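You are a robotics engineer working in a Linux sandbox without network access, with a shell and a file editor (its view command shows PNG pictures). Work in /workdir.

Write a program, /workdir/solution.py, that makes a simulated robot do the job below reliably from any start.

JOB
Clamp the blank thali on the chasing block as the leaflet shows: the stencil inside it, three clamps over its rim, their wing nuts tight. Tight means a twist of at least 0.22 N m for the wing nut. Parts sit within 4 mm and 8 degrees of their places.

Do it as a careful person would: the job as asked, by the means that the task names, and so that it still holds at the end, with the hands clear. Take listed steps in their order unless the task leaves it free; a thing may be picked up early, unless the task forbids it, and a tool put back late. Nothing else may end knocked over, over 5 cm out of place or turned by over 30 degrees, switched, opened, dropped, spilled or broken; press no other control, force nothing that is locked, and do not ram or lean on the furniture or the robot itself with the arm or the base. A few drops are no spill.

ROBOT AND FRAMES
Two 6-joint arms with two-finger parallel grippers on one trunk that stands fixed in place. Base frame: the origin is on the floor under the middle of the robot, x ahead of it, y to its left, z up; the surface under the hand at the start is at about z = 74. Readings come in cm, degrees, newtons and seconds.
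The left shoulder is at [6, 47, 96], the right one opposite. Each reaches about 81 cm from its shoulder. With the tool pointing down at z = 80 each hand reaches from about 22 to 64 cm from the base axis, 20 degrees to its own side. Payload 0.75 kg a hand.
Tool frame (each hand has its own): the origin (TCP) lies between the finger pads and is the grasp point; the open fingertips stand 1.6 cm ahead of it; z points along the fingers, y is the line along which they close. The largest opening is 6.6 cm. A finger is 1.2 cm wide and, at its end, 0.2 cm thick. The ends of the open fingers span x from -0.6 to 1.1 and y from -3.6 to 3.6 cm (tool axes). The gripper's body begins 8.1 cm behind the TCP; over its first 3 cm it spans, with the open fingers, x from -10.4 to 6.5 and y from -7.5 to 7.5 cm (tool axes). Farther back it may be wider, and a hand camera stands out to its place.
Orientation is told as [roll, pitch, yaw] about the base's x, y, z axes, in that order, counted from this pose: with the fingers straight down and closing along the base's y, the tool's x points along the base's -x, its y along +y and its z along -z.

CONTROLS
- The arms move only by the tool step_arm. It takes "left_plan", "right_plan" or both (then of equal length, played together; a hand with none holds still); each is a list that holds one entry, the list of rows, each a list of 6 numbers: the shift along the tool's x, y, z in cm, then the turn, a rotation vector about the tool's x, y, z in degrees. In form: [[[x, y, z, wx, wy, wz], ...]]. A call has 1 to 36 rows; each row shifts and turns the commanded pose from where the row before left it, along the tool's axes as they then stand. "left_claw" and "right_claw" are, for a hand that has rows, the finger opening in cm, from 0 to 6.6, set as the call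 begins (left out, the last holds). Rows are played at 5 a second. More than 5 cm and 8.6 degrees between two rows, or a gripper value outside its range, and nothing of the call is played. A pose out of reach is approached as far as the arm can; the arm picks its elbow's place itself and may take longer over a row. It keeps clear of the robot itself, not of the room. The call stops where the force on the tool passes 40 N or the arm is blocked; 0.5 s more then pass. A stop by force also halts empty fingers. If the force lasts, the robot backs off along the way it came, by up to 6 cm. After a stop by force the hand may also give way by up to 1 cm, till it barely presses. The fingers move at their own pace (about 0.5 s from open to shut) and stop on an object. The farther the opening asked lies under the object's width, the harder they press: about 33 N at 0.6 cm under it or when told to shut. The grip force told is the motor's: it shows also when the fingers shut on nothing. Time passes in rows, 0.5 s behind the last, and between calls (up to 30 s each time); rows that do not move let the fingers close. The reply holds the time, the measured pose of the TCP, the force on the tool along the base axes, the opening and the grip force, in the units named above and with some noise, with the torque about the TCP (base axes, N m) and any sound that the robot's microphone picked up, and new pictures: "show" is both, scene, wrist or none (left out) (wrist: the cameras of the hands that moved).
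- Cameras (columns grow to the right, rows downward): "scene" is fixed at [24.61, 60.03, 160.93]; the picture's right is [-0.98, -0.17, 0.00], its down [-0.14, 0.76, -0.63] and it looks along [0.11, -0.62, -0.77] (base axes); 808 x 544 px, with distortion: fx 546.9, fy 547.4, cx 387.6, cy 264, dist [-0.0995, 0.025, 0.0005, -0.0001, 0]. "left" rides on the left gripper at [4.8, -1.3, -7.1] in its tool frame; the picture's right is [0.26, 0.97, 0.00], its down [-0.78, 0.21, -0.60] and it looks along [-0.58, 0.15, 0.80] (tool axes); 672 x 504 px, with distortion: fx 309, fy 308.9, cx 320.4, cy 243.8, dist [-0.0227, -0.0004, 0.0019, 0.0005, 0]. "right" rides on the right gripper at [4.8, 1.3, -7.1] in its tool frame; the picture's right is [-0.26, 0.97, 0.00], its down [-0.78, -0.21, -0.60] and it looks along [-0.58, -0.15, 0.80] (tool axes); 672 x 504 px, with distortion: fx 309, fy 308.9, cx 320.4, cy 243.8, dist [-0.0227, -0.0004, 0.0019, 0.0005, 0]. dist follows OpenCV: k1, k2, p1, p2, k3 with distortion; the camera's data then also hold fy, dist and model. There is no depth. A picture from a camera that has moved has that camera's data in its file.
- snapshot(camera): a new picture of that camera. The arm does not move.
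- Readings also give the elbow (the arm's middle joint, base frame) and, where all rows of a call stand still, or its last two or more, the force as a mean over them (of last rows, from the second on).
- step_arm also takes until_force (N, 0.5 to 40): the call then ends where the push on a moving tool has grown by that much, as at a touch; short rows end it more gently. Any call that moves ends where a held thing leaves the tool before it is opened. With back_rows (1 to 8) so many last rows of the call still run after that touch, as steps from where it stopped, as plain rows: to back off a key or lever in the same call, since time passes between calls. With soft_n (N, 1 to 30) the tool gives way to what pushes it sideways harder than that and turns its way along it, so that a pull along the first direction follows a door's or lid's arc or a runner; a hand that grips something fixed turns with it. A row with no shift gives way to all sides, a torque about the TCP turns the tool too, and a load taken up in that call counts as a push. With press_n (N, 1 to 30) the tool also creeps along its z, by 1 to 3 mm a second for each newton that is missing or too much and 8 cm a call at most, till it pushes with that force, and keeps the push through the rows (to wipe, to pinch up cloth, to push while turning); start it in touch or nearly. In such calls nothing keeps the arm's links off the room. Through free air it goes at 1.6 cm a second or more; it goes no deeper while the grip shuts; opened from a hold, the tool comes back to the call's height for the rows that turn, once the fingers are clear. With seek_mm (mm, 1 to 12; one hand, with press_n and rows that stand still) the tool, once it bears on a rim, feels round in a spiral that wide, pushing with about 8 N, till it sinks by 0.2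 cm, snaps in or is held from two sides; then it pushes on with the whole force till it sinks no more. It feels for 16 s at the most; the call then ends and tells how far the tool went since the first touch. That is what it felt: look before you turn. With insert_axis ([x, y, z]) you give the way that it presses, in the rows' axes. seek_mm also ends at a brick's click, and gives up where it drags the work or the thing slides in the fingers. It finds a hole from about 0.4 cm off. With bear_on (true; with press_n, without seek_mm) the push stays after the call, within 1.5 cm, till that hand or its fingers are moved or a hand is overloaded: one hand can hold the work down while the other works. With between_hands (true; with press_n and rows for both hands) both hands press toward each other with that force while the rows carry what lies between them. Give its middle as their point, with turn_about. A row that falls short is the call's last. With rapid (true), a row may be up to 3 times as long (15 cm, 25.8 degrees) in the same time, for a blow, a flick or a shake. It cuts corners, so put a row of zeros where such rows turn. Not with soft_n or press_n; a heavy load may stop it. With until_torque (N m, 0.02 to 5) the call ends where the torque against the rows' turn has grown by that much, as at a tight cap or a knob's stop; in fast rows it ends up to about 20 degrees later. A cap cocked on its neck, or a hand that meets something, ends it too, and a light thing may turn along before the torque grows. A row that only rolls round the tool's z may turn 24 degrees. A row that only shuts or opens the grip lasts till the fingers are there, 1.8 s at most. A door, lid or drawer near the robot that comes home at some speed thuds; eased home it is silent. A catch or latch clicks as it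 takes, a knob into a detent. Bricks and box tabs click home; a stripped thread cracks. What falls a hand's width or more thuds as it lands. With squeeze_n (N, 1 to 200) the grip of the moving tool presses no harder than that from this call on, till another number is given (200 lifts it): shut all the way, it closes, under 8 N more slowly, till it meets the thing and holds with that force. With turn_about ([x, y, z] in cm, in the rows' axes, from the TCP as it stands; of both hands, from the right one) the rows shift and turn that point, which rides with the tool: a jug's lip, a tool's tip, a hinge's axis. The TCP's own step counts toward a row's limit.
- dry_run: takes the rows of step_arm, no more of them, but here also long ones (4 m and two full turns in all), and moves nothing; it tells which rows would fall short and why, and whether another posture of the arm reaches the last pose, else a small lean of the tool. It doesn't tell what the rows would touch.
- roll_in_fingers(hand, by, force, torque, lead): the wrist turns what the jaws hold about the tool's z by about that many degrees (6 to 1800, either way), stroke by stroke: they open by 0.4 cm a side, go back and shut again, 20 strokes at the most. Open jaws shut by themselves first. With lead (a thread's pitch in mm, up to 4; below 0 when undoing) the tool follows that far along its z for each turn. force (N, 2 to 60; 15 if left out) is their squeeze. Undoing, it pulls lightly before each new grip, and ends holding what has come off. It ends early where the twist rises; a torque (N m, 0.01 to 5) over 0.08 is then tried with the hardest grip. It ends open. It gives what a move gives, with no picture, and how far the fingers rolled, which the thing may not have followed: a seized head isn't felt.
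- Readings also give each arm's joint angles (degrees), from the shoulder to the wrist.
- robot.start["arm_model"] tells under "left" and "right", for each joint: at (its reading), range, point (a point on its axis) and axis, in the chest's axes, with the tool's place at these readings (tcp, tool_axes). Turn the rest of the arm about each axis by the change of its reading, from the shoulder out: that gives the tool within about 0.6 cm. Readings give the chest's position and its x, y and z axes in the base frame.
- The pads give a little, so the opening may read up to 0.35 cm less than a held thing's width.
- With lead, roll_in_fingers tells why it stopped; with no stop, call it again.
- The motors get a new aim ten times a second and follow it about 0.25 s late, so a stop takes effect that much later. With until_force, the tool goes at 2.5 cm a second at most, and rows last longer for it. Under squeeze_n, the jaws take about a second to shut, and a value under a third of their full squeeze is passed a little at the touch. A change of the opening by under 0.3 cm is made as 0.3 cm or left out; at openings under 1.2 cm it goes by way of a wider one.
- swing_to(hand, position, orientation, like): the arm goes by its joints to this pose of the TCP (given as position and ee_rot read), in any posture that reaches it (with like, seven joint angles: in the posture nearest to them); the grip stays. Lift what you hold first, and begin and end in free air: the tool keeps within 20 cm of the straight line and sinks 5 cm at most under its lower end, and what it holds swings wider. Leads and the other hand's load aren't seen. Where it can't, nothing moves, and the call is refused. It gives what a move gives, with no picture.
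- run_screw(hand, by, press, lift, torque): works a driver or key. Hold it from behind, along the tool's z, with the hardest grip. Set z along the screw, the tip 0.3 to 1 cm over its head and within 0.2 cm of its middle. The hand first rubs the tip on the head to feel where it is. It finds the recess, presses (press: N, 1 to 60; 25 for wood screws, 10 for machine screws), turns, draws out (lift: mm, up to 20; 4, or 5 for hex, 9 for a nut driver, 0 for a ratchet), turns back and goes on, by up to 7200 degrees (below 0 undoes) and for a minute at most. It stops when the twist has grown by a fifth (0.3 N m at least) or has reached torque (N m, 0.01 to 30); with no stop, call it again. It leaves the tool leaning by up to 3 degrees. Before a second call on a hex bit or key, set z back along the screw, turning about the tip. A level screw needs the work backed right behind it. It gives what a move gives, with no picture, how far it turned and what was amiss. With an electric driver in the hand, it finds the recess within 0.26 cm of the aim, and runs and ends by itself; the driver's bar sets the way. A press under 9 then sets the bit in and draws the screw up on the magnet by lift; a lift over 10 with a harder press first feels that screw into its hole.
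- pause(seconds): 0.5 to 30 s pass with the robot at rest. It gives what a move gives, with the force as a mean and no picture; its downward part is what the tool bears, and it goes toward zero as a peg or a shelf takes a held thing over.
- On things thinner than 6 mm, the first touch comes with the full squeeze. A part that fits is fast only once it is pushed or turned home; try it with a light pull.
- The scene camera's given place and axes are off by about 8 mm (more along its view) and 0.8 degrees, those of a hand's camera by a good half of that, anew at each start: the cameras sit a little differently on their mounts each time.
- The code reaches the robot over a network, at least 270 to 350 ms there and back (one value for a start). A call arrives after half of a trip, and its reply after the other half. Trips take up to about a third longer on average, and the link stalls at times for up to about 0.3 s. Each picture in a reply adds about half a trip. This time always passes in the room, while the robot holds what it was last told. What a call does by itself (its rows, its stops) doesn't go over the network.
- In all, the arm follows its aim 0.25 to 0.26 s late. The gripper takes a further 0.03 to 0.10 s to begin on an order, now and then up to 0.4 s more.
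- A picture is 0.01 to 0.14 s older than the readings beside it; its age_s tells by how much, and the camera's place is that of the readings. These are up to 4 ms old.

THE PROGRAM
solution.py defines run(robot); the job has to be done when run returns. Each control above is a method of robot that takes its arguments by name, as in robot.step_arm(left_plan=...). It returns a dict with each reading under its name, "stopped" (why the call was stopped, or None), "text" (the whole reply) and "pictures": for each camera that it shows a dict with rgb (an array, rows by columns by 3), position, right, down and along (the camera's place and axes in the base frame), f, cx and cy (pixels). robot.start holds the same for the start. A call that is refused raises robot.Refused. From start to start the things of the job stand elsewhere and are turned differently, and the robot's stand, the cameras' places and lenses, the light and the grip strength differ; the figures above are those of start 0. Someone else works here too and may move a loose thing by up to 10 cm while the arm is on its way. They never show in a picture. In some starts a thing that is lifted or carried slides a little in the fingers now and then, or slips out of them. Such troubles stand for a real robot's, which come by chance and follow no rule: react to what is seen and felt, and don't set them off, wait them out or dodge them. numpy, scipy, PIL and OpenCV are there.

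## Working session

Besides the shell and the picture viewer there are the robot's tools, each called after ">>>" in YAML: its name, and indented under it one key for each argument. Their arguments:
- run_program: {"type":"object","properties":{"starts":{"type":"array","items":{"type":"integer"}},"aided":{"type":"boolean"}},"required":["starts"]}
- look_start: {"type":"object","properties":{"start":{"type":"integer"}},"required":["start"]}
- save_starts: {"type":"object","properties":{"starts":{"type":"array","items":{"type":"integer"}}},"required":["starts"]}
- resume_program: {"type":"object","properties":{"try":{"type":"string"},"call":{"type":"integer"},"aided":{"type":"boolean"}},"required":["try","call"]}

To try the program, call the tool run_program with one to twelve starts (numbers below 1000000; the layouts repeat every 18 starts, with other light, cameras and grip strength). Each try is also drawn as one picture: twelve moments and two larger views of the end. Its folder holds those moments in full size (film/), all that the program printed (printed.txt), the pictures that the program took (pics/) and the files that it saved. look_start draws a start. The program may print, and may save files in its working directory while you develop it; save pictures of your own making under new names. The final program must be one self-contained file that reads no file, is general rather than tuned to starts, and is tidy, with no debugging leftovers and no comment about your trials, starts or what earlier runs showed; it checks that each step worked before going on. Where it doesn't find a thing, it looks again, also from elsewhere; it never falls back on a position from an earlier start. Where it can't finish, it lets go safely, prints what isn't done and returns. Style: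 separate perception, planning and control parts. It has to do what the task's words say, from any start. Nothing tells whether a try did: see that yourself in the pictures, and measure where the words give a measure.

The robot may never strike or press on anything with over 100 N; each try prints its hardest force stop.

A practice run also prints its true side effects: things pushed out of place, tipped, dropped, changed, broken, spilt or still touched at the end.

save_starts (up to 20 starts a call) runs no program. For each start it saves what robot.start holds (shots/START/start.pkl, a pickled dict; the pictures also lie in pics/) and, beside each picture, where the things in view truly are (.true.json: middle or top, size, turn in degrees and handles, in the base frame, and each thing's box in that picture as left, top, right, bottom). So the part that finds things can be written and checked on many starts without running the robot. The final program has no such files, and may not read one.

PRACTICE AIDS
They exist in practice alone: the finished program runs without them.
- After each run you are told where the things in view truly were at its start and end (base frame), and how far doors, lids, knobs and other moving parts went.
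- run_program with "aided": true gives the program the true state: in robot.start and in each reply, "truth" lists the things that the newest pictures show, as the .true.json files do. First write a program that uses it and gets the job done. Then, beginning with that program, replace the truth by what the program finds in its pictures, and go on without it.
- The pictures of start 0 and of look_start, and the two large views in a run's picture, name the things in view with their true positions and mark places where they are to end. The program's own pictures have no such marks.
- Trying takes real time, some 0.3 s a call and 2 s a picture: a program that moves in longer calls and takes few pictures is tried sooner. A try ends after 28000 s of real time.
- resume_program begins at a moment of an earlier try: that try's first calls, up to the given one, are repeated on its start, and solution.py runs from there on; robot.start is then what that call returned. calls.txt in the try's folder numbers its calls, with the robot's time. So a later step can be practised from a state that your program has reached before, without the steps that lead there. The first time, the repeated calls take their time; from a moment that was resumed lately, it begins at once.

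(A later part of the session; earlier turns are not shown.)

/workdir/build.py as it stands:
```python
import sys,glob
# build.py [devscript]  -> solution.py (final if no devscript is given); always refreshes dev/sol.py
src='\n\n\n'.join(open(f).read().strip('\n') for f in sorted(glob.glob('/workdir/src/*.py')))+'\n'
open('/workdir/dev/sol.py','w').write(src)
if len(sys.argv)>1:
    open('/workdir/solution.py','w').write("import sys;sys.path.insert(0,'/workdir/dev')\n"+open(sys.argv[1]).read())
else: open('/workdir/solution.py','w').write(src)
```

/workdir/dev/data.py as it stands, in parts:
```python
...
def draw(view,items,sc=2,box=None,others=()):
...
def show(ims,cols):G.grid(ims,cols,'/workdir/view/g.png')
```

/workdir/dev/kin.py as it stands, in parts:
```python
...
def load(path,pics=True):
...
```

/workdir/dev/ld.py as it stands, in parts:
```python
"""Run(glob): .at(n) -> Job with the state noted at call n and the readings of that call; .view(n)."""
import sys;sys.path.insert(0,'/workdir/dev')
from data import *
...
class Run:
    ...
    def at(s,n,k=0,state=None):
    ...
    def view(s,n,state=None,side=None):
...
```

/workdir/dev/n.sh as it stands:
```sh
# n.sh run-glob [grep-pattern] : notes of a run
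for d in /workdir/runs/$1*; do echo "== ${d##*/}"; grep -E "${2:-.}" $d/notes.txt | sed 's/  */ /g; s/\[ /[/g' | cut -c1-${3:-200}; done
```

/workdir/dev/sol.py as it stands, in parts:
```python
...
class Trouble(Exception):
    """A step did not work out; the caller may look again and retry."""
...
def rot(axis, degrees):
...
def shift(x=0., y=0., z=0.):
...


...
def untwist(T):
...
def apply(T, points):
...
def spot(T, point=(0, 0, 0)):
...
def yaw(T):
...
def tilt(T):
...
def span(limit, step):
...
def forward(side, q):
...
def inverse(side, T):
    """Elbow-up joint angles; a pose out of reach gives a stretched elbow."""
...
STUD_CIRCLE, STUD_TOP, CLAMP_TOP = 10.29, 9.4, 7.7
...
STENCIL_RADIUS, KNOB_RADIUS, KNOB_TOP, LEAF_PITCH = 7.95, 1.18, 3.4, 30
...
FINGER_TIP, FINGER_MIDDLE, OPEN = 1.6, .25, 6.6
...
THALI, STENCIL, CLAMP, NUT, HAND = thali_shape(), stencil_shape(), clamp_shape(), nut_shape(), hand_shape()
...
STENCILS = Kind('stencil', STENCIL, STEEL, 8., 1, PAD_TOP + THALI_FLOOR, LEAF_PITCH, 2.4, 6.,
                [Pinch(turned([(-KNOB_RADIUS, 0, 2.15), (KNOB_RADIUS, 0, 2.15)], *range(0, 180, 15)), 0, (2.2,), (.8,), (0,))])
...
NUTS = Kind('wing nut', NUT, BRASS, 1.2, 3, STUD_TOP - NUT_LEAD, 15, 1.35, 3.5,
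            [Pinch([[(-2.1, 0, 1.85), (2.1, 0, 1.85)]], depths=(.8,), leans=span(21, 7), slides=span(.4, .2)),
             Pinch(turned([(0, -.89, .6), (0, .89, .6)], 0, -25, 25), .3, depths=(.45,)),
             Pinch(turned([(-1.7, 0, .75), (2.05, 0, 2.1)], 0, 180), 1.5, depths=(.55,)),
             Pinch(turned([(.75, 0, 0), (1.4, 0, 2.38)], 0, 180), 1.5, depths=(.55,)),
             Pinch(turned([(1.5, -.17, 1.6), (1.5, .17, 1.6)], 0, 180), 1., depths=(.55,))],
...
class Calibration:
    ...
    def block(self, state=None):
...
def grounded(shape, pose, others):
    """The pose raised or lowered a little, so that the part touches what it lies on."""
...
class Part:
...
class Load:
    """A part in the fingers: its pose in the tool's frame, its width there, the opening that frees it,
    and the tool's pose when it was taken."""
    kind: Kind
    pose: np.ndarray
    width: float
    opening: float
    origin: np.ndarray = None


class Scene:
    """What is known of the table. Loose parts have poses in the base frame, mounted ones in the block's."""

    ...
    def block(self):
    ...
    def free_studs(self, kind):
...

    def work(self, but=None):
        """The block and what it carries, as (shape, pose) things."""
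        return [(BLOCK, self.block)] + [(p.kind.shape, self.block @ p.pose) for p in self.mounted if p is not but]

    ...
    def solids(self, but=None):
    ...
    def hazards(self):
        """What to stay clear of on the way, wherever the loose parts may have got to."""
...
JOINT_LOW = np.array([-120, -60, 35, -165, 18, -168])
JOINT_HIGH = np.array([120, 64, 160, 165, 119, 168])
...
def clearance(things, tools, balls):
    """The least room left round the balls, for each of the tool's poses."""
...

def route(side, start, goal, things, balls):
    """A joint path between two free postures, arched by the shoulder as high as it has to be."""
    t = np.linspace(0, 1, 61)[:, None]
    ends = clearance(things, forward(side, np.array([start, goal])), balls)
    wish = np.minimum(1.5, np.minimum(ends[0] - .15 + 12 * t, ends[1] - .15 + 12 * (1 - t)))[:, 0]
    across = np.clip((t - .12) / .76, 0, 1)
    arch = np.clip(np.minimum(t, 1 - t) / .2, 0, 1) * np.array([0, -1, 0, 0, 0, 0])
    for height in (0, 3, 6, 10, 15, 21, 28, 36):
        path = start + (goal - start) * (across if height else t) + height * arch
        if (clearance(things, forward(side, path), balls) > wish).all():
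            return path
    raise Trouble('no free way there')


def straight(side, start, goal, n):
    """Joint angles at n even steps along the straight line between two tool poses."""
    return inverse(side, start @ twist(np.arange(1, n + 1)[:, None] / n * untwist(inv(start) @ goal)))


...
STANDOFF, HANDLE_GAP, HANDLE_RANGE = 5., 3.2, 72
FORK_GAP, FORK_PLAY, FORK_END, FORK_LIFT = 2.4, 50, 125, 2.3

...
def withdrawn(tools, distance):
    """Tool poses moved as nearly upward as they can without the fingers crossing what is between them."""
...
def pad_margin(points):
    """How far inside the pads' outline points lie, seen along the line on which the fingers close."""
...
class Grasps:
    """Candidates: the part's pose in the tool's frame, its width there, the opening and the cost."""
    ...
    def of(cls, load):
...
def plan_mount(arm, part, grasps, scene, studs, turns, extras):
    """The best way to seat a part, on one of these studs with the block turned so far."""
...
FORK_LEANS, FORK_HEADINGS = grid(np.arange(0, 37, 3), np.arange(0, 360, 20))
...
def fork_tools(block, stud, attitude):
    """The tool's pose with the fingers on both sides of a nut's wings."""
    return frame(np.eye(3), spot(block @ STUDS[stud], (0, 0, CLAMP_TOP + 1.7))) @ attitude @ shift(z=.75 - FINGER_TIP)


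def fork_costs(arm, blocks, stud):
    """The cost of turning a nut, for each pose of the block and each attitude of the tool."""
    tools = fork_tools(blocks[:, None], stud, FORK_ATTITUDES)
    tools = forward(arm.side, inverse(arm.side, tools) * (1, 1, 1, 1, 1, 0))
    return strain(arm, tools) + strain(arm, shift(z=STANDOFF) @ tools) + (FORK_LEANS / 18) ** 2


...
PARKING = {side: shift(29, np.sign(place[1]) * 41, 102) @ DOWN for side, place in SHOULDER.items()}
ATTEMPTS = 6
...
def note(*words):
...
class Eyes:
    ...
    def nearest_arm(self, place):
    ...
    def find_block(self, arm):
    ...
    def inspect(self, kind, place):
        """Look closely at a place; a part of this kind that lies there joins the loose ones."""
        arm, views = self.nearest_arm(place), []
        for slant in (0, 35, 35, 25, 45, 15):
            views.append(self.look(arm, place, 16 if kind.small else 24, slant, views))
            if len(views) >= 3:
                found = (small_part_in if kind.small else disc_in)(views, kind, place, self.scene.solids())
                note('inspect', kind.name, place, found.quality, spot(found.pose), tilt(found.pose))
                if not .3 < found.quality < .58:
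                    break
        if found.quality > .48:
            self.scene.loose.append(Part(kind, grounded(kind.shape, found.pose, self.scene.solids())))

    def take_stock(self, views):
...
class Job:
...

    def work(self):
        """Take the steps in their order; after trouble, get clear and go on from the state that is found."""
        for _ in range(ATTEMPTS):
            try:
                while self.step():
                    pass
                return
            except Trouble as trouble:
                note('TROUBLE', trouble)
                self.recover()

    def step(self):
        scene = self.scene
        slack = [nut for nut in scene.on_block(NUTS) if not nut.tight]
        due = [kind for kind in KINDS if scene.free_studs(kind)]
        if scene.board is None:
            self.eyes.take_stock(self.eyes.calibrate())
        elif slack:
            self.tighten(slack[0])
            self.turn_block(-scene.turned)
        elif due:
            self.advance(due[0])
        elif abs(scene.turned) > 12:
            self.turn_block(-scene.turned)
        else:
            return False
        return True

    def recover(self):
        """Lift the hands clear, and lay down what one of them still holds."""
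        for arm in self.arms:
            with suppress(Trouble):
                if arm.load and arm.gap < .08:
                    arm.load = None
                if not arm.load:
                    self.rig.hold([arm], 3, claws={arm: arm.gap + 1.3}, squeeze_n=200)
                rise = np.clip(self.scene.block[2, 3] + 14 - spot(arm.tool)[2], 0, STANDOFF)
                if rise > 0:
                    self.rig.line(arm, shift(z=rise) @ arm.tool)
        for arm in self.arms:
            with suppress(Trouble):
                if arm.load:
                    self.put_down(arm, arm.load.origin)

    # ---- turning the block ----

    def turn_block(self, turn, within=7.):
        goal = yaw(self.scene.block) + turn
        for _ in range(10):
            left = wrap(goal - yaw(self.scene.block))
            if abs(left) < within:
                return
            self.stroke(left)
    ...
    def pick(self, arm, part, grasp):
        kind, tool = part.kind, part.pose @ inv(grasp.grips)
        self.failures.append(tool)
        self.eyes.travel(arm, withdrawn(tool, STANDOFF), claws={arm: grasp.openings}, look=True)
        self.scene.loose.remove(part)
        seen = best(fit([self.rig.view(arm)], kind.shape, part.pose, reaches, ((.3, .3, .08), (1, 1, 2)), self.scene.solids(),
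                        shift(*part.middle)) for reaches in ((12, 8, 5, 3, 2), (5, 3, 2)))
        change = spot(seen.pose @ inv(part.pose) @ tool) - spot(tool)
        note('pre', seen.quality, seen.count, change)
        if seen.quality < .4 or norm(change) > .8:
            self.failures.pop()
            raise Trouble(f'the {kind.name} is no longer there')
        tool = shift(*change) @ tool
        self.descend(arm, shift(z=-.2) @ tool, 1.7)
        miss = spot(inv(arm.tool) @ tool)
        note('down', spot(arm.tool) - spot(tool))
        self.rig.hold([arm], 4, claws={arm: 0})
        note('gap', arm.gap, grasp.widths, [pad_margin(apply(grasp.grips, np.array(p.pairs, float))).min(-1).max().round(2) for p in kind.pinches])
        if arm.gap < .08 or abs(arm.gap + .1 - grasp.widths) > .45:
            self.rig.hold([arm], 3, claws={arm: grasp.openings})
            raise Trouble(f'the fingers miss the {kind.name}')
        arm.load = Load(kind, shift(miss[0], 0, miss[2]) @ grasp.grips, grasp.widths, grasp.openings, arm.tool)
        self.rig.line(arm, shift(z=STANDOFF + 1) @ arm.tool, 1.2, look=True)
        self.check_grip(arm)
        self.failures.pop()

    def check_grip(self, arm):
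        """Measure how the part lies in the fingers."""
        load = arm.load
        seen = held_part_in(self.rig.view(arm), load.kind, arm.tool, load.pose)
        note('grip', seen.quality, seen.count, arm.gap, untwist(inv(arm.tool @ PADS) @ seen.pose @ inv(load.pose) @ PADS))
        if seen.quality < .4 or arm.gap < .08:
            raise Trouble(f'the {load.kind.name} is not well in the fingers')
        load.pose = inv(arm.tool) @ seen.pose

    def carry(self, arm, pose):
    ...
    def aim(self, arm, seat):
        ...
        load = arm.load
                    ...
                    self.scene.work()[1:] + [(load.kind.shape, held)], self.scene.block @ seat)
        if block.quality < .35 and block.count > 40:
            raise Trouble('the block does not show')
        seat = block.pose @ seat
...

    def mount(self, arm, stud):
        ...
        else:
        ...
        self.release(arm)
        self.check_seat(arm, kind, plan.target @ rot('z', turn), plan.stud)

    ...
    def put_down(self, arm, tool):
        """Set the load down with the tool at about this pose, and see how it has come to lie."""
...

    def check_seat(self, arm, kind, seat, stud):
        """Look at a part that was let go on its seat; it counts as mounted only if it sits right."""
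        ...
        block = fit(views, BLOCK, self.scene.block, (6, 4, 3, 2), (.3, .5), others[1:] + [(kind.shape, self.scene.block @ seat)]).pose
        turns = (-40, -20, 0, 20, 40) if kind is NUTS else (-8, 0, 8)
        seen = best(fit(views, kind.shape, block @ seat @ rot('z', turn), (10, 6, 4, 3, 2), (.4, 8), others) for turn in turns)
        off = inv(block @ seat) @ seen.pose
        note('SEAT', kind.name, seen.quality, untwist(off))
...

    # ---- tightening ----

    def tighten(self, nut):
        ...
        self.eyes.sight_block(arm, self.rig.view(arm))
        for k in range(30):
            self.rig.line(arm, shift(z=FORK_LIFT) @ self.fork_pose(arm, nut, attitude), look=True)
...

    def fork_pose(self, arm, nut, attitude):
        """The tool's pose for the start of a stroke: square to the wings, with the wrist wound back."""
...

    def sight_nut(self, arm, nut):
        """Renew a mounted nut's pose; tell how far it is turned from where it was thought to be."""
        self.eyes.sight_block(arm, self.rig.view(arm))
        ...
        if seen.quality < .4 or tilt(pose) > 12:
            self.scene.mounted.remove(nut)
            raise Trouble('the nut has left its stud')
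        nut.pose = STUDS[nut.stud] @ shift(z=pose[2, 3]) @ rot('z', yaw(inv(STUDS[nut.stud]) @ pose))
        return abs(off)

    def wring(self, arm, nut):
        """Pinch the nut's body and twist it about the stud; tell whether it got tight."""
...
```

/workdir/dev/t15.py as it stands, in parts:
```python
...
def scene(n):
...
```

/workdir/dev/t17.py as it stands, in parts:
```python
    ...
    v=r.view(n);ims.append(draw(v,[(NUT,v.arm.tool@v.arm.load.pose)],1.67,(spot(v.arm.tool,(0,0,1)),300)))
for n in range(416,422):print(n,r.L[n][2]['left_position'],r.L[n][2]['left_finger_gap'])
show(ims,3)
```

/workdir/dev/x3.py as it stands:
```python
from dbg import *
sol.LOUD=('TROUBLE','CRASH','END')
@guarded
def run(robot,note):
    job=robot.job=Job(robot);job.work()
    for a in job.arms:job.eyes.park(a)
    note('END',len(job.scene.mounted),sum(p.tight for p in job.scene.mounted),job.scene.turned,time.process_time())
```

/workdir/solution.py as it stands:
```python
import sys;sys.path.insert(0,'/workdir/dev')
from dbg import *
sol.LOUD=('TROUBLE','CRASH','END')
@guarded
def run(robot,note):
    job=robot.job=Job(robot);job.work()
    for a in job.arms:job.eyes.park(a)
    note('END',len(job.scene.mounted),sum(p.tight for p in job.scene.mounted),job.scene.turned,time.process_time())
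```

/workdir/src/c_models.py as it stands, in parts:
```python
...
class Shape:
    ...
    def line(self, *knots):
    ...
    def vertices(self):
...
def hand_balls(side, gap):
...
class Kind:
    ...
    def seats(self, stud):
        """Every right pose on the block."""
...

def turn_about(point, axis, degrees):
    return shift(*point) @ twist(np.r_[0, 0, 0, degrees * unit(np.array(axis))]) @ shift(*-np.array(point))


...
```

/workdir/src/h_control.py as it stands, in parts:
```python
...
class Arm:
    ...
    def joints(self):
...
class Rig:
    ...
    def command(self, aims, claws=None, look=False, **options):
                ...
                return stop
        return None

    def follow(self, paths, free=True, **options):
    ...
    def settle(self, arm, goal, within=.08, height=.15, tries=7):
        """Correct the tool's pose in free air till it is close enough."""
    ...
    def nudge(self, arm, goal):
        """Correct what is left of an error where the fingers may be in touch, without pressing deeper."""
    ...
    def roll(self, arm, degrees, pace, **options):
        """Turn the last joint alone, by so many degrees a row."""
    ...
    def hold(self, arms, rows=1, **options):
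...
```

```bash
cd /workdir && python3 - <<'EOF'
import sys;sys.path.insert(0,'dev');from ed import *
cut('f','def route(','def straight(','''def detours():
    """Joint offsets for the start and the end of a path: the shoulder raised, then ever wider random ones."""
    for height in (0, 3, 6, 10, 15, 21):
        yield np.array([[0, -height, 0, 0, 0, 0]] * 2)
    random = np.random.default_rng(0)
    for size in np.linspace(3, 26, 160):
        yield size * (random.normal(size=(2, 6)) * (.5, .5, .7, .3, .5, .5) - (0, .6, 0, 0, 0, 0))


def route(side, start, goal, things, balls):
    """A joint path between two postures that keeps off the things, or at least no nearer than its ends."""
    t = np.linspace(0, 1, 51)[:, None]
    wishes = []
    for thing in things:
        ends = clearance([thing], forward(side, np.array([start, goal])), balls) - .15
        wishes.append(np.minimum(1.5, (ends + 10 * np.maximum(np.c_[t, 1 - t] - .06, 0)).min(1)))
    low, high = np.min([start, goal, JOINT_LOW], 0) - 1, np.max([start, goal, JOINT_HIGH], 0) + 1
    choice, least = None, .6
    for first, last in detours():
        across = np.clip((t - .12) / .76, 0, 1) if first.any() else t
        path = start + (goal - start) * across + np.minimum(np.minimum(t, 1 - t) / .2, 1) * (first + (last - first) * across)
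        if ((path > low) & (path < high)).all():
            tools, lack = forward(side, path), 0
            for thing, wish in zip(things, wishes):
                lack = max(lack, (wish - clearance([thing], tools, balls)).max()) if lack < least else lack
            if lack < least:
                choice, least = path, lack
            if least <= 0:
                break
    if choice is None:
        raise Trouble('no free way there')
    return choice


''')
sub('g','FORK_GAP, FORK_PLAY, FORK_END, FORK_LIFT = 2.4, 50, 125, 2.3','FORK_GAP, FORK_PLAY, FORK_END, FORK_LIFT = 3., 55, 125, 2.5')
sub('g','(0, 0, CLAMP_TOP + 1.7))) @ attitude @ shift(z=.75 - FINGER_TIP)','(0, 0, CLAMP_TOP + 1.45))) @ attitude @ shift(z=.5 - FINGER_TIP)')
sub('g','(FORK_LEANS / 18) ** 2','(FORK_LEANS / 14) ** 2')
sub('e','''    def work(self, but=None):''','''    def enter(self, kind, pose, block):
        """Count a part as mounted if it sits right on a free seat of the block, or else as loose."""
        pose = inv(block) @ pose
        for stud in self.free_studs(kind):
            if kind.sits(stud, pose):
                self.mounted.append(Part(kind, pose, stud))
                return True
        self.loose.append(Part(kind, self.block @ pose))
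        return False

    def work(self, but=None):''')
sub('c','''

def turn_about(''','''
    def sits(self, stud, pose):
        """Whether a pose on the block is close enough to a right one."""
        off = inv(self.seats(stud)) @ pose
        square = self.seat_pitch < LEAF_PITCH or np.abs(yaw(off)).min() < 6
        nut = self.seat_height > CLAMP_TOP
        return square and norm(off[0, :2, 3]) < .33 and off[0, 2, 3] < .35 + .25 * nut and tilt(off[0]) < 4 + 6 * nut


def turn_about(''')
sub('i','''            self.scene.loose.append(Part(kind, grounded(kind.shape, found.pose, self.scene.solids())))
''','''            self.scene.enter(kind, grounded(kind.shape, found.pose, self.scene.solids()), self.scene.block)
''')
cut('i','        off = inv(block @ seat) @ seen.pose','    # ---- tightening','''        note('SEAT', kind.name, seen.quality, untwist(inv(block @ seat) @ seen.pose))
        if seen.quality < .45 or not self.scene.enter(kind, seen.pose, block):
            raise Trouble(f'the {kind.name} does not sit on its seat')
        self.rests = 0

''')
sub('i','def check_seat(self, arm, kind, seat, stud):','def check_seat(self, arm, kind, seat):')
sub('i',"plan.target @ rot('z', turn), plan.stud)","plan.target @ rot('z', turn))")
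sub('i','turns = (-40, -20, 0, 20, 40) if kind is NUTS','turns = span(80, 20) if kind is NUTS')
cut('i','    def work(self):','    def step(self):','''    def work(self):
        """Take the steps in their order; after trouble, get clear and go on from the state that is found."""
        for attempt in range(ATTEMPTS):
            try:
                if attempt:
                    self.recover()
                while self.step():
                    pass
                return
            except Trouble as trouble:
                note('TROUBLE', trouble)
                self.get_clear()

''')
cut('i','    def recover(','    # ---- turning','''    def get_clear(self):
        """Lift the hands off the work; an empty one opens first."""
        for arm in self.arms:
            with suppress(Trouble):
                if arm.load and arm.gap < .08:
                    arm.load = None
                if not arm.load:
                    self.rig.hold([arm], 3, claws={arm: arm.gap + 1.3}, squeeze_n=200)
                rise = np.clip(self.scene.block[2, 3] + 15 - spot(arm.tool)[2], 0, STANDOFF)
                if rise > 0:
                    self.rig.line(arm, withdrawn(arm.tool, rise))

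    def recover(self):
        """See where the block is now, and put back what a hand still holds."""
        if self.scene.board is not None:
            self.eyes.find_block(self.eyes.nearest_arm(spot(self.scene.block)))
        for arm in self.arms:
            if arm.load:
                self.put_down(arm, arm.load.origin)

''')
sub('i','''        if block.quality < .35 and block.count > 40:
            raise Trouble('the block does not show')''','''        if block.quality < .45 and block.count > 40:
            raise Trouble('the block is not where it was')''')
sub('i','''        if seen.quality < .4 or arm.gap < .08:
            raise Trouble(f'the {load.kind.name} is not well in the fingers')
        load.pose = inv(arm.tool) @ seen.pose
''','''        if seen.quality < .4 or not load.fills(arm.gap):
            raise Trouble(f'the {load.kind.name} is not well in the fingers')
        load.pose = inv(arm.tool) @ seen.pose
        if load.kind is NUTS:
            note('margin', pad_margin(apply(load.pose, np.array(NUTS.pinches[0].pairs[0]))))
''')
sub('e','''    origin: np.ndarray = None
''','''    origin: np.ndarray = None

    def fills(self, gap):
        return gap > .08 and abs(gap + .1 - self.width) < .45
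''')
sub('i','''        if arm.gap < .08 or abs(arm.gap + .1 - grasp.widths) > .45:
            self.rig.hold([arm], 3, claws={arm: grasp.openings})
            raise Trouble(f'the fingers miss the {kind.name}')
        arm.load = Load(kind, shift(miss[0], 0, miss[2]) @ grasp.grips, grasp.widths, grasp.openings, arm.tool)
''','''        load = Load(kind, shift(miss[0], 0, miss[2]) @ grasp.grips, grasp.widths, grasp.openings, arm.tool)
        if not load.fills(arm.gap):
            self.rig.hold([arm], 3, claws={arm: grasp.openings})
            raise Trouble(f'the fingers miss the {kind.name}')
        arm.load = load
''')
sub('i',"note('gap', arm.gap, grasp.widths, [pad_margin(apply(grasp.grips, np.array(p.pairs, float))).min(-1).max().round(2) for p in kind.pinches])",
 "note('gap', arm.gap, grasp.widths, pad_margin(apply(grasp.grips, np.array(kind.pinches[0].pairs, float)))[0])")
cut('i','        for k in range(30):','    def fork_pose(','''        for k in range(36):
            self.rig.line(arm, shift(z=FORK_LIFT) @ self.fork_pose(arm, nut, attitude), look=True)
            off = self.sight_nut(arm, nut)
            if off is None:
                self.scene.mounted.remove(nut)
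                self.eyes.find_block(arm)
                return self.check_seat(arm, NUTS, nut.pose)
            tool = self.fork_pose(arm, nut, attitude)
            self.rig.roll(arm, inverse(arm.side, tool)[5] - arm.joints[5], 22)
            self.rig.settle(arm, shift(z=FORK_LIFT - .6) @ tool, .15, .3, 4)
            self.rig.line(arm, tool, .7, free=False)
            self.rig.nudge(arm, tool)
            start, miss = arm.joints[5], spot(arm.tool) - spot(tool)
            if miss[2] < .4:
                stop = nut.down and abs(off) > 45 or self.rig.roll(arm, FORK_END - start, 7 if nut.down else 12, until_torque=.25)
                note('fork', k, miss, start, arm.joints[5], arm.twisting, str(stop)[:20])
                nut.pose = nut.pose @ rot('z', min(start + FORK_PLAY - arm.joints[5], 0))
                self.rig.roll(arm, max(start - arm.joints[5], -35), 15)
                nut.tight = bool(stop) and nut.down and self.wring(arm, nut)
            else:
                note('blocked', miss)
            self.rig.line(arm, shift(z=FORK_LIFT + 3 * nut.tight) @ arm.tool)
            if nut.tight:
                return
            self.rig.roll(arm, inverse(arm.side, self.fork_pose(arm, nut, attitude))[5] - arm.joints[5], 22)
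        raise Trouble('the nut does not get tight')

''')
sub('i','''        """Renew a mounted nut's pose; tell how far it is turned from where it was thought to be."""''','''        """Renew a mounted nut's pose; tell how far it is turned from the last one, or None if it does not show."""''')
sub('i','''            self.scene.mounted.remove(nut)
            raise Trouble('the nut has left its stud')
''','''            return None
''')
sub('i','''        return abs(off)
''','''        return off
''')
EOF
python3 build.py dev/x3.py && cd dev && cat > t19.py <<'EOF'
from ld import *
import time
def why(j,arm,goal):
    other=j.arms[arm is j.arms[0]];balls=hand_balls(arm.side,OPEN)
    if arm.load:balls=np.r_[balls,np.pad(apply(arm.load.pose,arm.load.kind.shape.vertices[::2]),((0,0),(0,1)),constant_values=.3)]
    things=j.scene.hazards()+[(HAND,other.tool)];t=time.time();p=route(arm.side,arm.joints,inverse(arm.side,goal),things,balls)
    print(time.time()-t,clearance(things,forward(arm.side,p),balls)[::4],spot(forward(arm.side,p))[::5,2])
r=Run('023_start5');j=r.at(208);why(j,j.arms[0],PARKING['left'])
r=Run('023_start0');j=r.at(79,5);a=j.arms[1];p=plan_mount(a,Part(STENCILS,a.tool@a.load.pose),Grasps.of(a.load),j.scene,[None],np.zeros(1),np.zeros(1))
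why(j,a,j.scene.block@shift(z=6)@p.target@inv(a.load.pose))
EOF
python3 t19.py
```

```text
0.020413875579833984 [0.93 2.1  2.2  2.2  2.2  2.2  2.2  2.2  2.2  2.2  2.2  2.2  2.2 ] [ 90.34  93.37  96.17  98.65 100.74 102.36 103.47 104.01 103.95 103.28 102.  ]
0.02047419548034668 [-0.92 -0.58  0.72  2.02  2.2   2.2   2.2   2.2   2.2   2.2   2.2   2.2   2.2 ] [ 83.56  91.93 101.52 102.86 104.17 105.44 106.67 107.86 109.    99.48  88.97]
```

```bash
cd /workdir && python3 - <<'EOF'
import sys;sys.path.insert(0,'dev');from ed import *
cut('f','def detours(','def straight(','''def detours(start, goal, t):
    """Joint paths: the direct one, ones with the shoulder raised, and ever wider random ones."""
    raised = np.multiply.outer((2, 4, 6, 9, 12, 16, 21, 28), [[0, -1, 0, 0, 0, 0]] * 2)
    noise = np.random.default_rng(0).normal(size=(200, 2, 6)) * (.5, .4, .7, .3, .5, .5) - (0, .5, 0, 0, 0, 0)
    first, last = np.r_[raised, np.linspace(2, 26, len(noise))[:, None, None] * noise].swapaxes(0, 1)[:, :, None]
    across, arch = np.clip((t - .12) / .76, 0, 1), np.minimum(np.minimum(t, 1 - t) / .2, 1)
    paths = np.r_[[start + (goal - start) * t], start + (goal - start) * across + arch * (first + (last - first) * across)]
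    low, high = np.min([start, goal, JOINT_LOW], 0) - 1, np.max([start, goal, JOINT_HIGH], 0) + 1
    return paths[((paths > low) & (paths < high)).all((1, 2))]


def route(side, start, goal, things, balls):
    """A short, low joint path that keeps off the things, or at least no nearer to them than its ends."""
    t = np.linspace(0, 1, 51)[:, None]
    wishes = []
    for thing in things:
        ends = clearance([thing], forward(side, np.array([start, goal])), balls) - .15
        wishes.append(np.minimum(1.5, (ends + 10 * np.maximum(np.c_[t, 1 - t] - .06, 0)).min(1)))
    paths = detours(start, goal, t)
    tools = forward(side, paths)
    effort = norm(np.diff(paths, axis=1), axis=2).sum(1) / 4 + np.maximum(tools[..., 2, 3].max(1) - 90, 0)
    choice, least = None, .6
    for k in np.argsort(effort):
        lack = 0
        for thing, wish in zip(things, wishes):
            if lack < least:
                lack = max(lack, (wish - clearance([thing], tools[k], balls)).max())
        if lack < least:
            choice, least = paths[k], lack
        if least <= 0:
            break
    if choice is None:
        raise Trouble('no free way there')
    return choice


''')
EOF
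python3 build.py dev/x3.py && cd dev && python3 t19.py
```

```text
0.03063797950744629 [0.93 2.1  2.2  2.2  2.2  2.2  2.2  2.2  2.2  2.2  2.2  2.2  2.2 ] [ 90.34  93.37  96.17  98.65 100.74 102.36 103.47 104.01 103.95 103.28 102.  ]
0.10416245460510254 [-0.92  1.38  2.2   2.2   2.2   2.2   2.2   2.2   2.2   2.2   2.2   2.2   2.16] [83.56 84.76 86.59 87.38 88.2  89.04 89.91 90.78 91.68 90.89 88.97]
```

>>> run_program:
  starts: [5,0,12]
  aided: true

```text
start 5: the program ran to its end; ended at 1810 s after 833 calls; force stops 0; side effects: none; picture: runs/024_start5/film.png
truly, at the start (base frame, cm): chasing block middle [51.0, -3.8, 79.9], turned -92.0 degrees; blank brass thali middle [59.1, 26.0, 76.2], turned -94.0 degrees; leaf stencil middle [59.5, -36.8, 76.9], turned -95.0 degrees; step clamp middle [44.0, -20.4, 75.8], turned -82.0 degrees; step clamp middle [33.9, -28.8, 75.2], turned -65.0 degrees; step clamp middle [38.2, -40.4, 75.1], turned -164.0 degrees; wing nut middle [43.0, 14.8, 76.0], turned 113.0 degrees; wing nut middle [42.6, 24.1, 76.0], turned -19.0 degrees; wing nut middle [37.2, 14.9, 75.9], turned -94.0 degrees; chasing set board middle [50.5, -3.7, 76.2], turned -92.0 degrees
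truly, at the end (base frame, cm): chasing block middle [51.5, -4.0, 79.9], turned -93.0 degrees; blank brass thali middle [51.6, -4.0, 81.0], turned 176.0 degrees; leaf stencil middle [51.5, -4.1, 82.0], turned -78.0 degrees; step clamp middle [45.8, -12.6, 81.3], turned -123.0 degrees; step clamp middle [61.8, -4.5, 81.3], turned -8.0 degrees; wing nut middle [45.9, -12.6, 84.1], turned -2.0 degrees
273 TROUBLE the wing nut is not well in the fingers
292 TROUBLE the fingers miss the wing nut
833 END 8 3 -1.39 76.71

start 0: the program ran to its end; ended at 1783 s after 608 calls; force stops 0; side effects: none; picture: runs/024_start0/film.png
truly, at the start (base frame, cm): chasing block middle [40.7, -2.1, 79.9], turned -92.0 degrees; blank brass thali middle [47.6, 25.2, 76.2], turned -2.0 degrees; leaf stencil middle [49.0, -35.6, 76.9], turned 60.0 degrees; step clamp middle [36.0, -20.3, 75.8], turned 1.0 degrees; step clamp middle [25.7, -26.1, 75.8], turned 95.0 degrees; step clamp middle [25.6, -36.9, 75.1], turned -55.0 degrees; wing nut middle [24.5, 15.9, 75.0], turned -69.0 degrees; wing nut middle [23.0, 26.3, 74.8], turned -70.0 degrees; wing nut middle [31.1, 18.2, 76.0], turned -132.0 degrees; chasing set board middle [40.2, -2.0, 76.2], turned -92.0 degrees
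truly, at the end (base frame, cm): chasing block middle [41.1, -1.9, 79.9], turned -89.0 degrees; blank brass thali middle [41.2, -1.9, 81.0], turned -21.0 degrees; leaf stencil middle [41.2, -1.9, 82.0], turned 106.0 degrees; step clamp middle [36.1, -10.9, 81.3], turned -120.0 degrees; step clamp middle [51.4, -1.7, 81.3], turned -4.0 degrees; step clamp middle [35.8, 6.9, 81.3], turned 123.0 degrees; wing nut middle [35.8, 6.9, 84.8], turned -8.0 degrees; wing nut middle [50.1, -5.2, 80.5], turned -115.0 degrees; wing nut middle [51.4, -1.8, 84.1], turned -160.0 degrees
230 TROUBLE the wing nut is not well in the fingers
445 TROUBLE the wing nut is no longer there
488 TROUBLE the wing nut is not well in the fingers
508 TROUBLE the wing nut is no longer there
555 TROUBLE the fingers miss the wing nut
604 TROUBLE no wing nut within reach
608 END 6 1 2.42 132.34

start 12: the program ran to its end; ended at 1879 s after 801 calls; force stops 0; side effects: none; picture: runs/024_start12/film.png
truly, at the start (base frame, cm): chasing block middle [57.1, -0.4, 79.9], turned -90.0 degrees; blank brass thali middle [62.6, 28.8, 76.2], turned 80.0 degrees; leaf stencil middle [63.2, -34.4, 76.9], turned 166.0 degrees; step clamp middle [39.1, 0.8, 74.6], turned -67.0 degrees; step clamp middle [39.6, -27.5, 75.2], turned -18.0 degrees; step clamp middle [42.3, -37.0, 74.6], turned 146.0 degrees; wing nut middle [43.6, 31.6, 76.0], turned 134.0 degrees; wing nut middle [44.6, 24.2, 76.0], turned 27.0 degrees; wing nut middle [40.7, 16.7, 75.0], turned 61.0 degrees; chasing set board middle [56.6, -0.4, 76.2], turned -90.0 degrees
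truly, at the end (base frame, cm): chasing block middle [57.7, -0.5, 79.9], turned -89.0 degrees; blank brass thali middle [57.9, -0.5, 81.0], turned 12.0 degrees; leaf stencil middle [57.8, -0.6, 82.0], turned -134.0 degrees; step clamp middle [52.4, 8.3, 81.3], turned 116.0 degrees; step clamp middle [68.0, -0.4, 81.3], turned -2.0 degrees; step clamp middle [52.7, -9.5, 81.3], turned -121.0 degrees; wing nut middle [68.0, -0.4, 84.1], turned -57.0 degrees; wing nut middle [52.4, 8.3, 84.1], turned 89.0 degrees
93 TROUBLE the stencil does not sit on its seat
747 TROUBLE the arm cannot go straight there
761 TROUBLE the arm cannot go straight there
774 TROUBLE the arm cannot go straight there
787 TROUBLE the arm cannot go straight there
798 TROUBLE the arm cannot go straight there
801 CRASH Trouble('stopped on the way: stopped in row 20 (left hand): the arm was blocked; the commanded pose is now the measured one') [('run', 7), ('park', 1640), ('travel', 1636)]
```

```bash
cd /workdir && dev/n.sh 024 'PLAN wing|TROUBLE|^[0-9]+ gap |margin|SEAT (w|s)|REST|FORK|pre |inspect' 150 | awk '$1=="==" || $1>86' | sed 's/seated //; s/wing nut/nut/; s/width //' | grep -vE 'gap (5\.[12]|1\.9|2\.2)' | awk '{if($2=="margin"){if(p!="margin")print}else print; p=$2}' | cut -c1-125
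```

```text
== 024_start0
89 SEAT stencil 0.96 [0.01 -0.06 0.23 -0.21 0.18 0.18]
91 pre 0.90 171 [-0.05 0.06 -0.09]
109 pre 0.87 147 [-0.04 0.08 -0.01]
146 pre 0.86 174 [-0.09 0.06 0.01]
151 REST 4.64
158 inspect clamp [47.24 -27.71 76.01] 0.79 [47.38 -27.05 74.45] 27.88
159 pre 0.93 148 [-0.01 0.01 0.04]
175 PLAN nut left 4.55 True turn 128.34 at [22.89 26.41 74.82] 99.08 4.20 leans 37.12 62.27
214 pre 0.83 155 [-0.15 0. 0.15]
219 gap 4.08 4.20 [0.46 0.2 ]
220 margin [0.54 0.14]
230 TROUBLE the nut is not well in the fingers
244 inspect nut [42.5 -9.75 81.11] 0.23 [41.37 -9.99 80.66] 17.13
247 inspect nut [47. 5. 81.11] 0.75 [47.15 5.28 82.41] 179.55
247 PLAN nut left 4.55 True turn 0.00 at [31.03 18.3 76.05] 95.16 3.99 leans 45.65 56.38
249 pre 0.80 153 [-0.14 0.13 0.11]
253 gap 3.91 3.99 [-0.48 0.18]
254 margin [-0.62 0.16]
265 SEAT nut 0.82 [-0.1 -0.08 0.26 -0.22 0.02 -0.14]
265 FORK left 0.00 0.00
289 SEAT nut 0.54 [-0.13 -0.13 -0. -2.66 -1.14 -75.34]
307 FORK right 0.00 21.00
443 PLAN nut left 10.87 False turn 0.00 at [24.46 16.04 75.01] 135.88 4.20 leans 5.94 28.65
445 pre 0.27 159 [-0.12 0.34 -0.02]
445 TROUBLE the nut is no longer there
458 inspect nut [24.75 16. 75.82] 0.79 [25.4 16.77 75.14] 95.53
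458 PLAN nut left 9.24 False turn 0.00 at [24.28 16.35 74.92] 95.53 4.20 leans 13.60 2.26
460 pre 0.74 151 [0.01 0.03 0.09]
465 gap 4.11 4.20 [0.27 0.27]
466 margin [0.27 0.21]
466 REST 7.85
467 margin [0.34 0.14]
473 inspect nut [48.76 29.48 76.28] 0.74 [49.48 28.55 76.42] 97.80
473 PLAN nut left 3.34 True turn 0.00 at [48.64 29.39 76.01] 97.80 4.20 leans 48.31 49.94
474 pre 0.84 153 [-0.01 0.01 0.16]
479 gap 4.08 4.20 [0.21 0.43]
480 margin [0.1 0.41]
488 TROUBLE the nut is not well in the fingers
498 inspect nut [48.84 29.34 76.26] 0.00 [47.68 28.3 76.34] 95.46
507 inspect nut [50.5 -5.25 81.1 ] 0.59 [50.32 -5.13 82.42] 178.99
507 PLAN nut left 15.20 False turn 0.00 at [47.14 5.27 81. ] 179.55 4.20 leans 30.55 49.70
508 pre 0.13 130 [-0.1 0.02 0.01]
508 TROUBLE the nut is no longer there
522 inspect nut [41.75 -10. 81.12] 0.17 [44.32 -9.36 82.29] 11.01
525 inspect nut [39.25 -10. 81.12] 0.14 [39.26 -9.65 85.31] 140.06
528 inspect nut [44. -9.5 81.12] 0.18 [43.68 -9.74 81.11] 9.19
531 inspect nut [47. -7.5 81.12] 0.18 [45.85 -7.64 81.18] 45.38
540 inspect nut [47.25 -7.5 81.12] 0.22 [45.92 -8.7 80.09] 11.49
543 inspect nut [46. 5. 81.12] 0.28 [43.14 6.2 80.47] 11.10
546 inspect nut [48.75 1.75 81.12] 0.33 [47.92 3.03 82.44] 128.91
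547 inspect nut [48.75 1.75 81.12] 0.27 [47.72 3.28 80.24] 8.21
547 PLAN nut right 38.05 False turn 0.00 at [50.31 -5.15 81.02] 178.99 1.78 leans 14.55 14.55
549 pre 0.54 138 [-0.02 -0.04 0.05]
554 gap 0.00 1.78 [-1.6 -1.54]
555 TROUBLE the fingers miss the nut
569 inspect nut [49.75 -4.75 81.12] 0.38 [49.78 -3.38 83. ] 134.47
570 inspect nut [49.75 -4.75 81.12] 0.33 [48.37 -4.37 81.22] 43.80
571 inspect nut [49.75 -4.75 81.12] 0.31 [48.97 -5.59 80.55] 22.67
572 inspect nut [49.75 -4.75 81.12] 0.43 [50.88 -5.36 80.86] 73.23
576 inspect nut [41.75 -10. 81.12] 0.16 [43.8 -9.11 82.48] 56.28
579 inspect nut [39.25 -10. 81.12] 0.16 [41.39 -9.89 80.16] 7.62
582 inspect nut [35. -7.5 81.12] 0.16 [36.17 -7.18 79.84] 46.29
585 inspect nut [44. -9.5 81.12] 0.20 [44.82 -9.27 81.09] 9.25
594 inspect nut [50. -4. 81.12] 0.82 [51.19 -5.56 80.89] 96.82
597 inspect nut [49. 1.25 81.12] 0.18 [49.08 1.13 80.21] 89.50
600 inspect nut [41.75 6.5 81.12] 0.25 [39.9 7.4 80. ] 45.54
603 inspect nut [39.25 6.5 81.12] 0.31 [40.3 6.28 79.76] 5.01
604 inspect nut [39.25 6.5 81.12] 0.25 [38.78 6.13 79.9 ] 5.79
604 TROUBLE no nut within reach
== 024_start12
93 SEAT stencil 0.96 [0.34 -0.1 0.24 -0.08 0.16 0.07]
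93 TROUBLE the stencil does not sit on its seat
98 pre 0.95 320 [-0.03 0.04 -0.03]
122 SEAT stencil 0.94 [-0.05 -0.11 0.2 -0.09 -0.05 -0.01]
124 pre 0.87 174 [0.1 -0.09 -0.05]
145 pre 0.92 129 [-0.03 -0.07 0.08]
200 pre 0.93 172 [0.29 -0.12 -0.12]
221 PLAN nut left 6.31 True turn 163.76 at [43.54 31.42 76.02] 95.22 4.20 leans 41.69 53.78
275 pre 0.79 158 [0.02 0.13 0.09]
280 gap 4.03 4.20 [0.2 0.45]
281 margin [-0.03 0.39]
293 SEAT nut 0.81 [0.01 0.02 0.1 0.85 0.54 0.08]
293 FORK left 0.00 27.00
355 SEAT nut 0.82 [0.02 -0.03 -0. -0.02 0.27 -48.05]
371 FORK right -73.94 24.00
574 PLAN nut left 4.18 True turn 0.00 at [40.66 16.56 74.99] 87.90 4.20 leans 19.94 75.74
576 pre 0.82 160 [0.04 0.01 0.1 ]
581 gap 4.10 4.20 [-0.08 0.43]
582 margin [-0.02 0.43]
595 SEAT nut 0.87 [-0.04 -0.01 0.07 0.05 0.07 0.34]
595 FORK left 0.00 12.00
747 TROUBLE the arm cannot go straight there
750 FORK left 0.00 12.00
761 TROUBLE the arm cannot go straight there
764 FORK left 0.00 12.00
774 TROUBLE the arm cannot go straight there
777 FORK left 0.00 12.00
787 TROUBLE the arm cannot go straight there
790 FORK left 0.00 12.00
798 TROUBLE the arm cannot go straight there
== 024_start5
96 SEAT stencil 0.93 [-0.11 -0.05 0.21 -0.18 -0.02 0.15]
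97 pre 0.85 174 [-0.04 -0.09 0.05]
160 pre 0.82 146 [0.16 -0.19 0.02]
222 pre 0.81 151 [0.11 0.03 -0.01]
242 PLAN nut left 4.02 True turn 12.57 at [42.48 24.25 76.12] 93.68 4.20 leans 38.21 55.60
264 pre 0.66 154 [-0.05 -0.15 0.1 ]
268 gap 4.10 4.20 [0.22 0.38]
269 margin [-0.06 0.35]
273 TROUBLE the nut is not well in the fingers
286 inspect nut [60. 13.25 75.86] 0.67 [59.18 12.1 76.41] 94.38
286 PLAN nut left 3.10 True turn 0.00 at [58.84 13.26 76.11] 94.38 4.20 leans 45.07 49.87
287 pre 0.72 159 [0.01 0.02 0.13]
291 gap 0.00 4.20 [0.29 0.54]
292 TROUBLE the fingers miss the nut
305 inspect nut [59.25 10.75 75.86] 0.51 [58.95 10.92 75.58] 1.28
306 inspect nut [59.25 10.75 75.86] 0.53 [58.97 10.93 75.56] 1.93
308 inspect nut [59.25 10.75 75.86] 0.52 [58.98 10.95 75.53] 1.59
309 inspect nut [59.25 10.75 75.86] 0.55 [59.02 10.96 75.54] 1.50
309 PLAN nut left 2.14 True turn 0.00 at [58.99 10.96 76.49] 1.50 1.78 leans 35.06 34.30
310 pre 0.58 177 [0.04 -0.04 0.04]
314 gap 1.75 1.78 [-0.06 -1.87]
315 margin [-0.17 -1.61]
336 SEAT nut 0.71 [-0. 0.01 0.21 -1.52 -0.63 -0.18]
336 FORK left 0.00 18.00
498 PLAN nut left 2.64 True turn 0.00 at [42.74 14.93 76.11] 94.38 4.20 leans 32.14 62.41
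500 pre 0.64 152 [0.1 0.08 0.1 ]
507 gap 4.10 4.20 [0.42 0.2 ]
508 margin [0.44 -0.05]
519 SEAT nut 0.82 [-0.02 0.03 0.05 0.82 0.02 -0.37]
519 FORK left 0.00 6.00
660 PLAN nut left 3.60 True turn 0.00 at [37.08 15.04 76. ] 114.71 4.20 leans 50.71 64.00
661 pre 0.68 154 [-0.21 0.03 0.17]
665 gap 4.10 4.20 [0.34 0.34]
666 margin [0.17 0.08]
682 SEAT nut 0.80 [0.04 0.08 0.2 0.92 -0.21 -0.58]
682 FORK right 0.00 0.00
```

```bash
cd /workdir && (dev/n.sh 024_start0 'grip|aim|lower|margin|down' 110 | awk '($1>216 && $1<231)||($1>477&&$1<489)'; dev/n.sh 024_start5 'grip|aim|lower|margin|down' 110 | awk '($1>266 && $1<274)||($1>287&&$1<293)'); python3 - <<'EOF'
import sys;sys.path.insert(0,'/workdir/dev')
from ld import *
for g,ns in (('024_start0',list(range(219,231))+list(range(479,489))),('024_start5',range(268,274))):
    r=Run(g);print([(n,r.L[n][2]['left_finger_gap'],(r.L[n][2]['stopped'] or '')[30:55]) for n in ns])
ims=[]
for g,ns in (('024_start0',(220,221,230,481,488)),('024_start5',(269,270,273,287,292))):
    r=Run(g)
    for n in ns:
        try:v=r.view(n)
        except Exception as e:continue
        im=draw(v,[],1.3,(spot(v.arm.tool,(0,0,1.5)),280));cv2.putText(im,str(n),(3,18),0,.6,(0,0,255),2);ims.append(im)
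show(ims,5)
EOF
```

```text
218 down [0.12 -0.16 0.08]
220 grip 0.81 127 4.08 [-0.05 0.02 0.01 1.65 1.03 1.27]
220 margin [0.54 0.14]
221 grip 0.85 125 4.08 [0.01 -0.01 -0.01 -0.39 0.38 -0.07]
221 margin [0.54 0.14]
221 aim 0.77 94 [0.04 0.01 -0.03] [0.32 -0.27 3.2 -0.76 -0.23 -0. ]
224 grip 0.85 125 4.08 [-0.01 0. 0.01 0.13 0.11 0.27]
224 margin [0.55 0.13]
224 aim 0.72 57 [0.01 -0. -0.03] [0.01 0.04 1.38 0.2 -0.39 0. ]
225 lower 0.62 [0.07 0.11 -0.33]
226 lower -0.10 [-0.13 0.13 -1.05]
227 lower -0.10 [-0.17 0.14 -1.04]
228 lower -0.10 [-0.18 0.13 -1.03]
229 lower -0.10 [0.52 0.08 0.04]
230 grip 0.35 33 0.00 [-0.46 0.03 0.75 7.14 -38.05 5.36]
478 down [0.3 -0.03 0.11]
480 grip 0.77 124 4.08 [-0.16 0. 0.17 3.03 -2. 2.51]
480 margin [0.1 0.41]
481 grip 0.84 122 4.08 [0.03 -0.01 -0.07 0.22 0.77 0.07]
481 margin [0.08 0.4 ]
481 aim 0.75 122 [0.09 0.1 -0.01] [0.42 0.58 4.25 1.96 -1.14 0.02]
485 grip 0.86 122 4.08 [0.01 -0. -0.03 -0.45 0.03 -0.13]
485 margin [0.07 0.39]
485 aim 0.77 92 [0.06 0.07 -0. ] [0.01 -0.01 1.23 0.12 -0.5 0. ]
486 lower 0.62 [0.07 -0.01 0.05]
487 lower -0.10 [-0.23 -0.05 -0.09]
488 grip 0.71 70 1.60 [-0.63 0.06 0.72 5.85 22.34 -3.16]
267 down [-0.06 -0. 0.04]
269 grip 0.76 129 4.12 [-0.13 0.08 0.27 1.44 -4.73 -0.53]
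269 margin [-0.06 0.35]
270 grip 0.80 129 4.12 [-0.09 -0. 0.08 -0.2 2.18 0.5 ]
270 margin [-0.14 0.28]
270 aim 0.54 197 [0.02 -0.04 -0.03] [0.32 0.42 2.99 1.96 -0.12 0. ]
273 grip 0.44 18 0.00 [-0.92 -0.01 0.14 -11.66 31.03 3.32]
290 down [0.09 -0.15 0.1 ]
[(219, 4.08, ''), (220, 4.08, ''), (221, 4.08, ''), (222, 4.08, ''), (223, 4.08, ''), (224, 4.08, ''), (225, 4.08, ''), (226, 4.08, ''), (227, 4.08, ''), (228, 4.08, ''), (229, 0.0, 'the held thing left the t'), (230, 0.0, ''), (479, 4.08, ''), (480, 4.08, ''), (481, 4.08, ''), (482, 4.08, ''), (483, 4.08, ''), (484, 4.08, ''), (485, 4.08, ''), (486, 4.08, ''), (487, 3.94, ''), (488, 1.6, 'the held thing left the t')]
[(268, 4.1, ''), (269, 4.12, ''), (270, 4.12, ''), (271, 3.28, ''), (272, 0.0, 'the held thing left the t'), (273, 0.0, '')]
```

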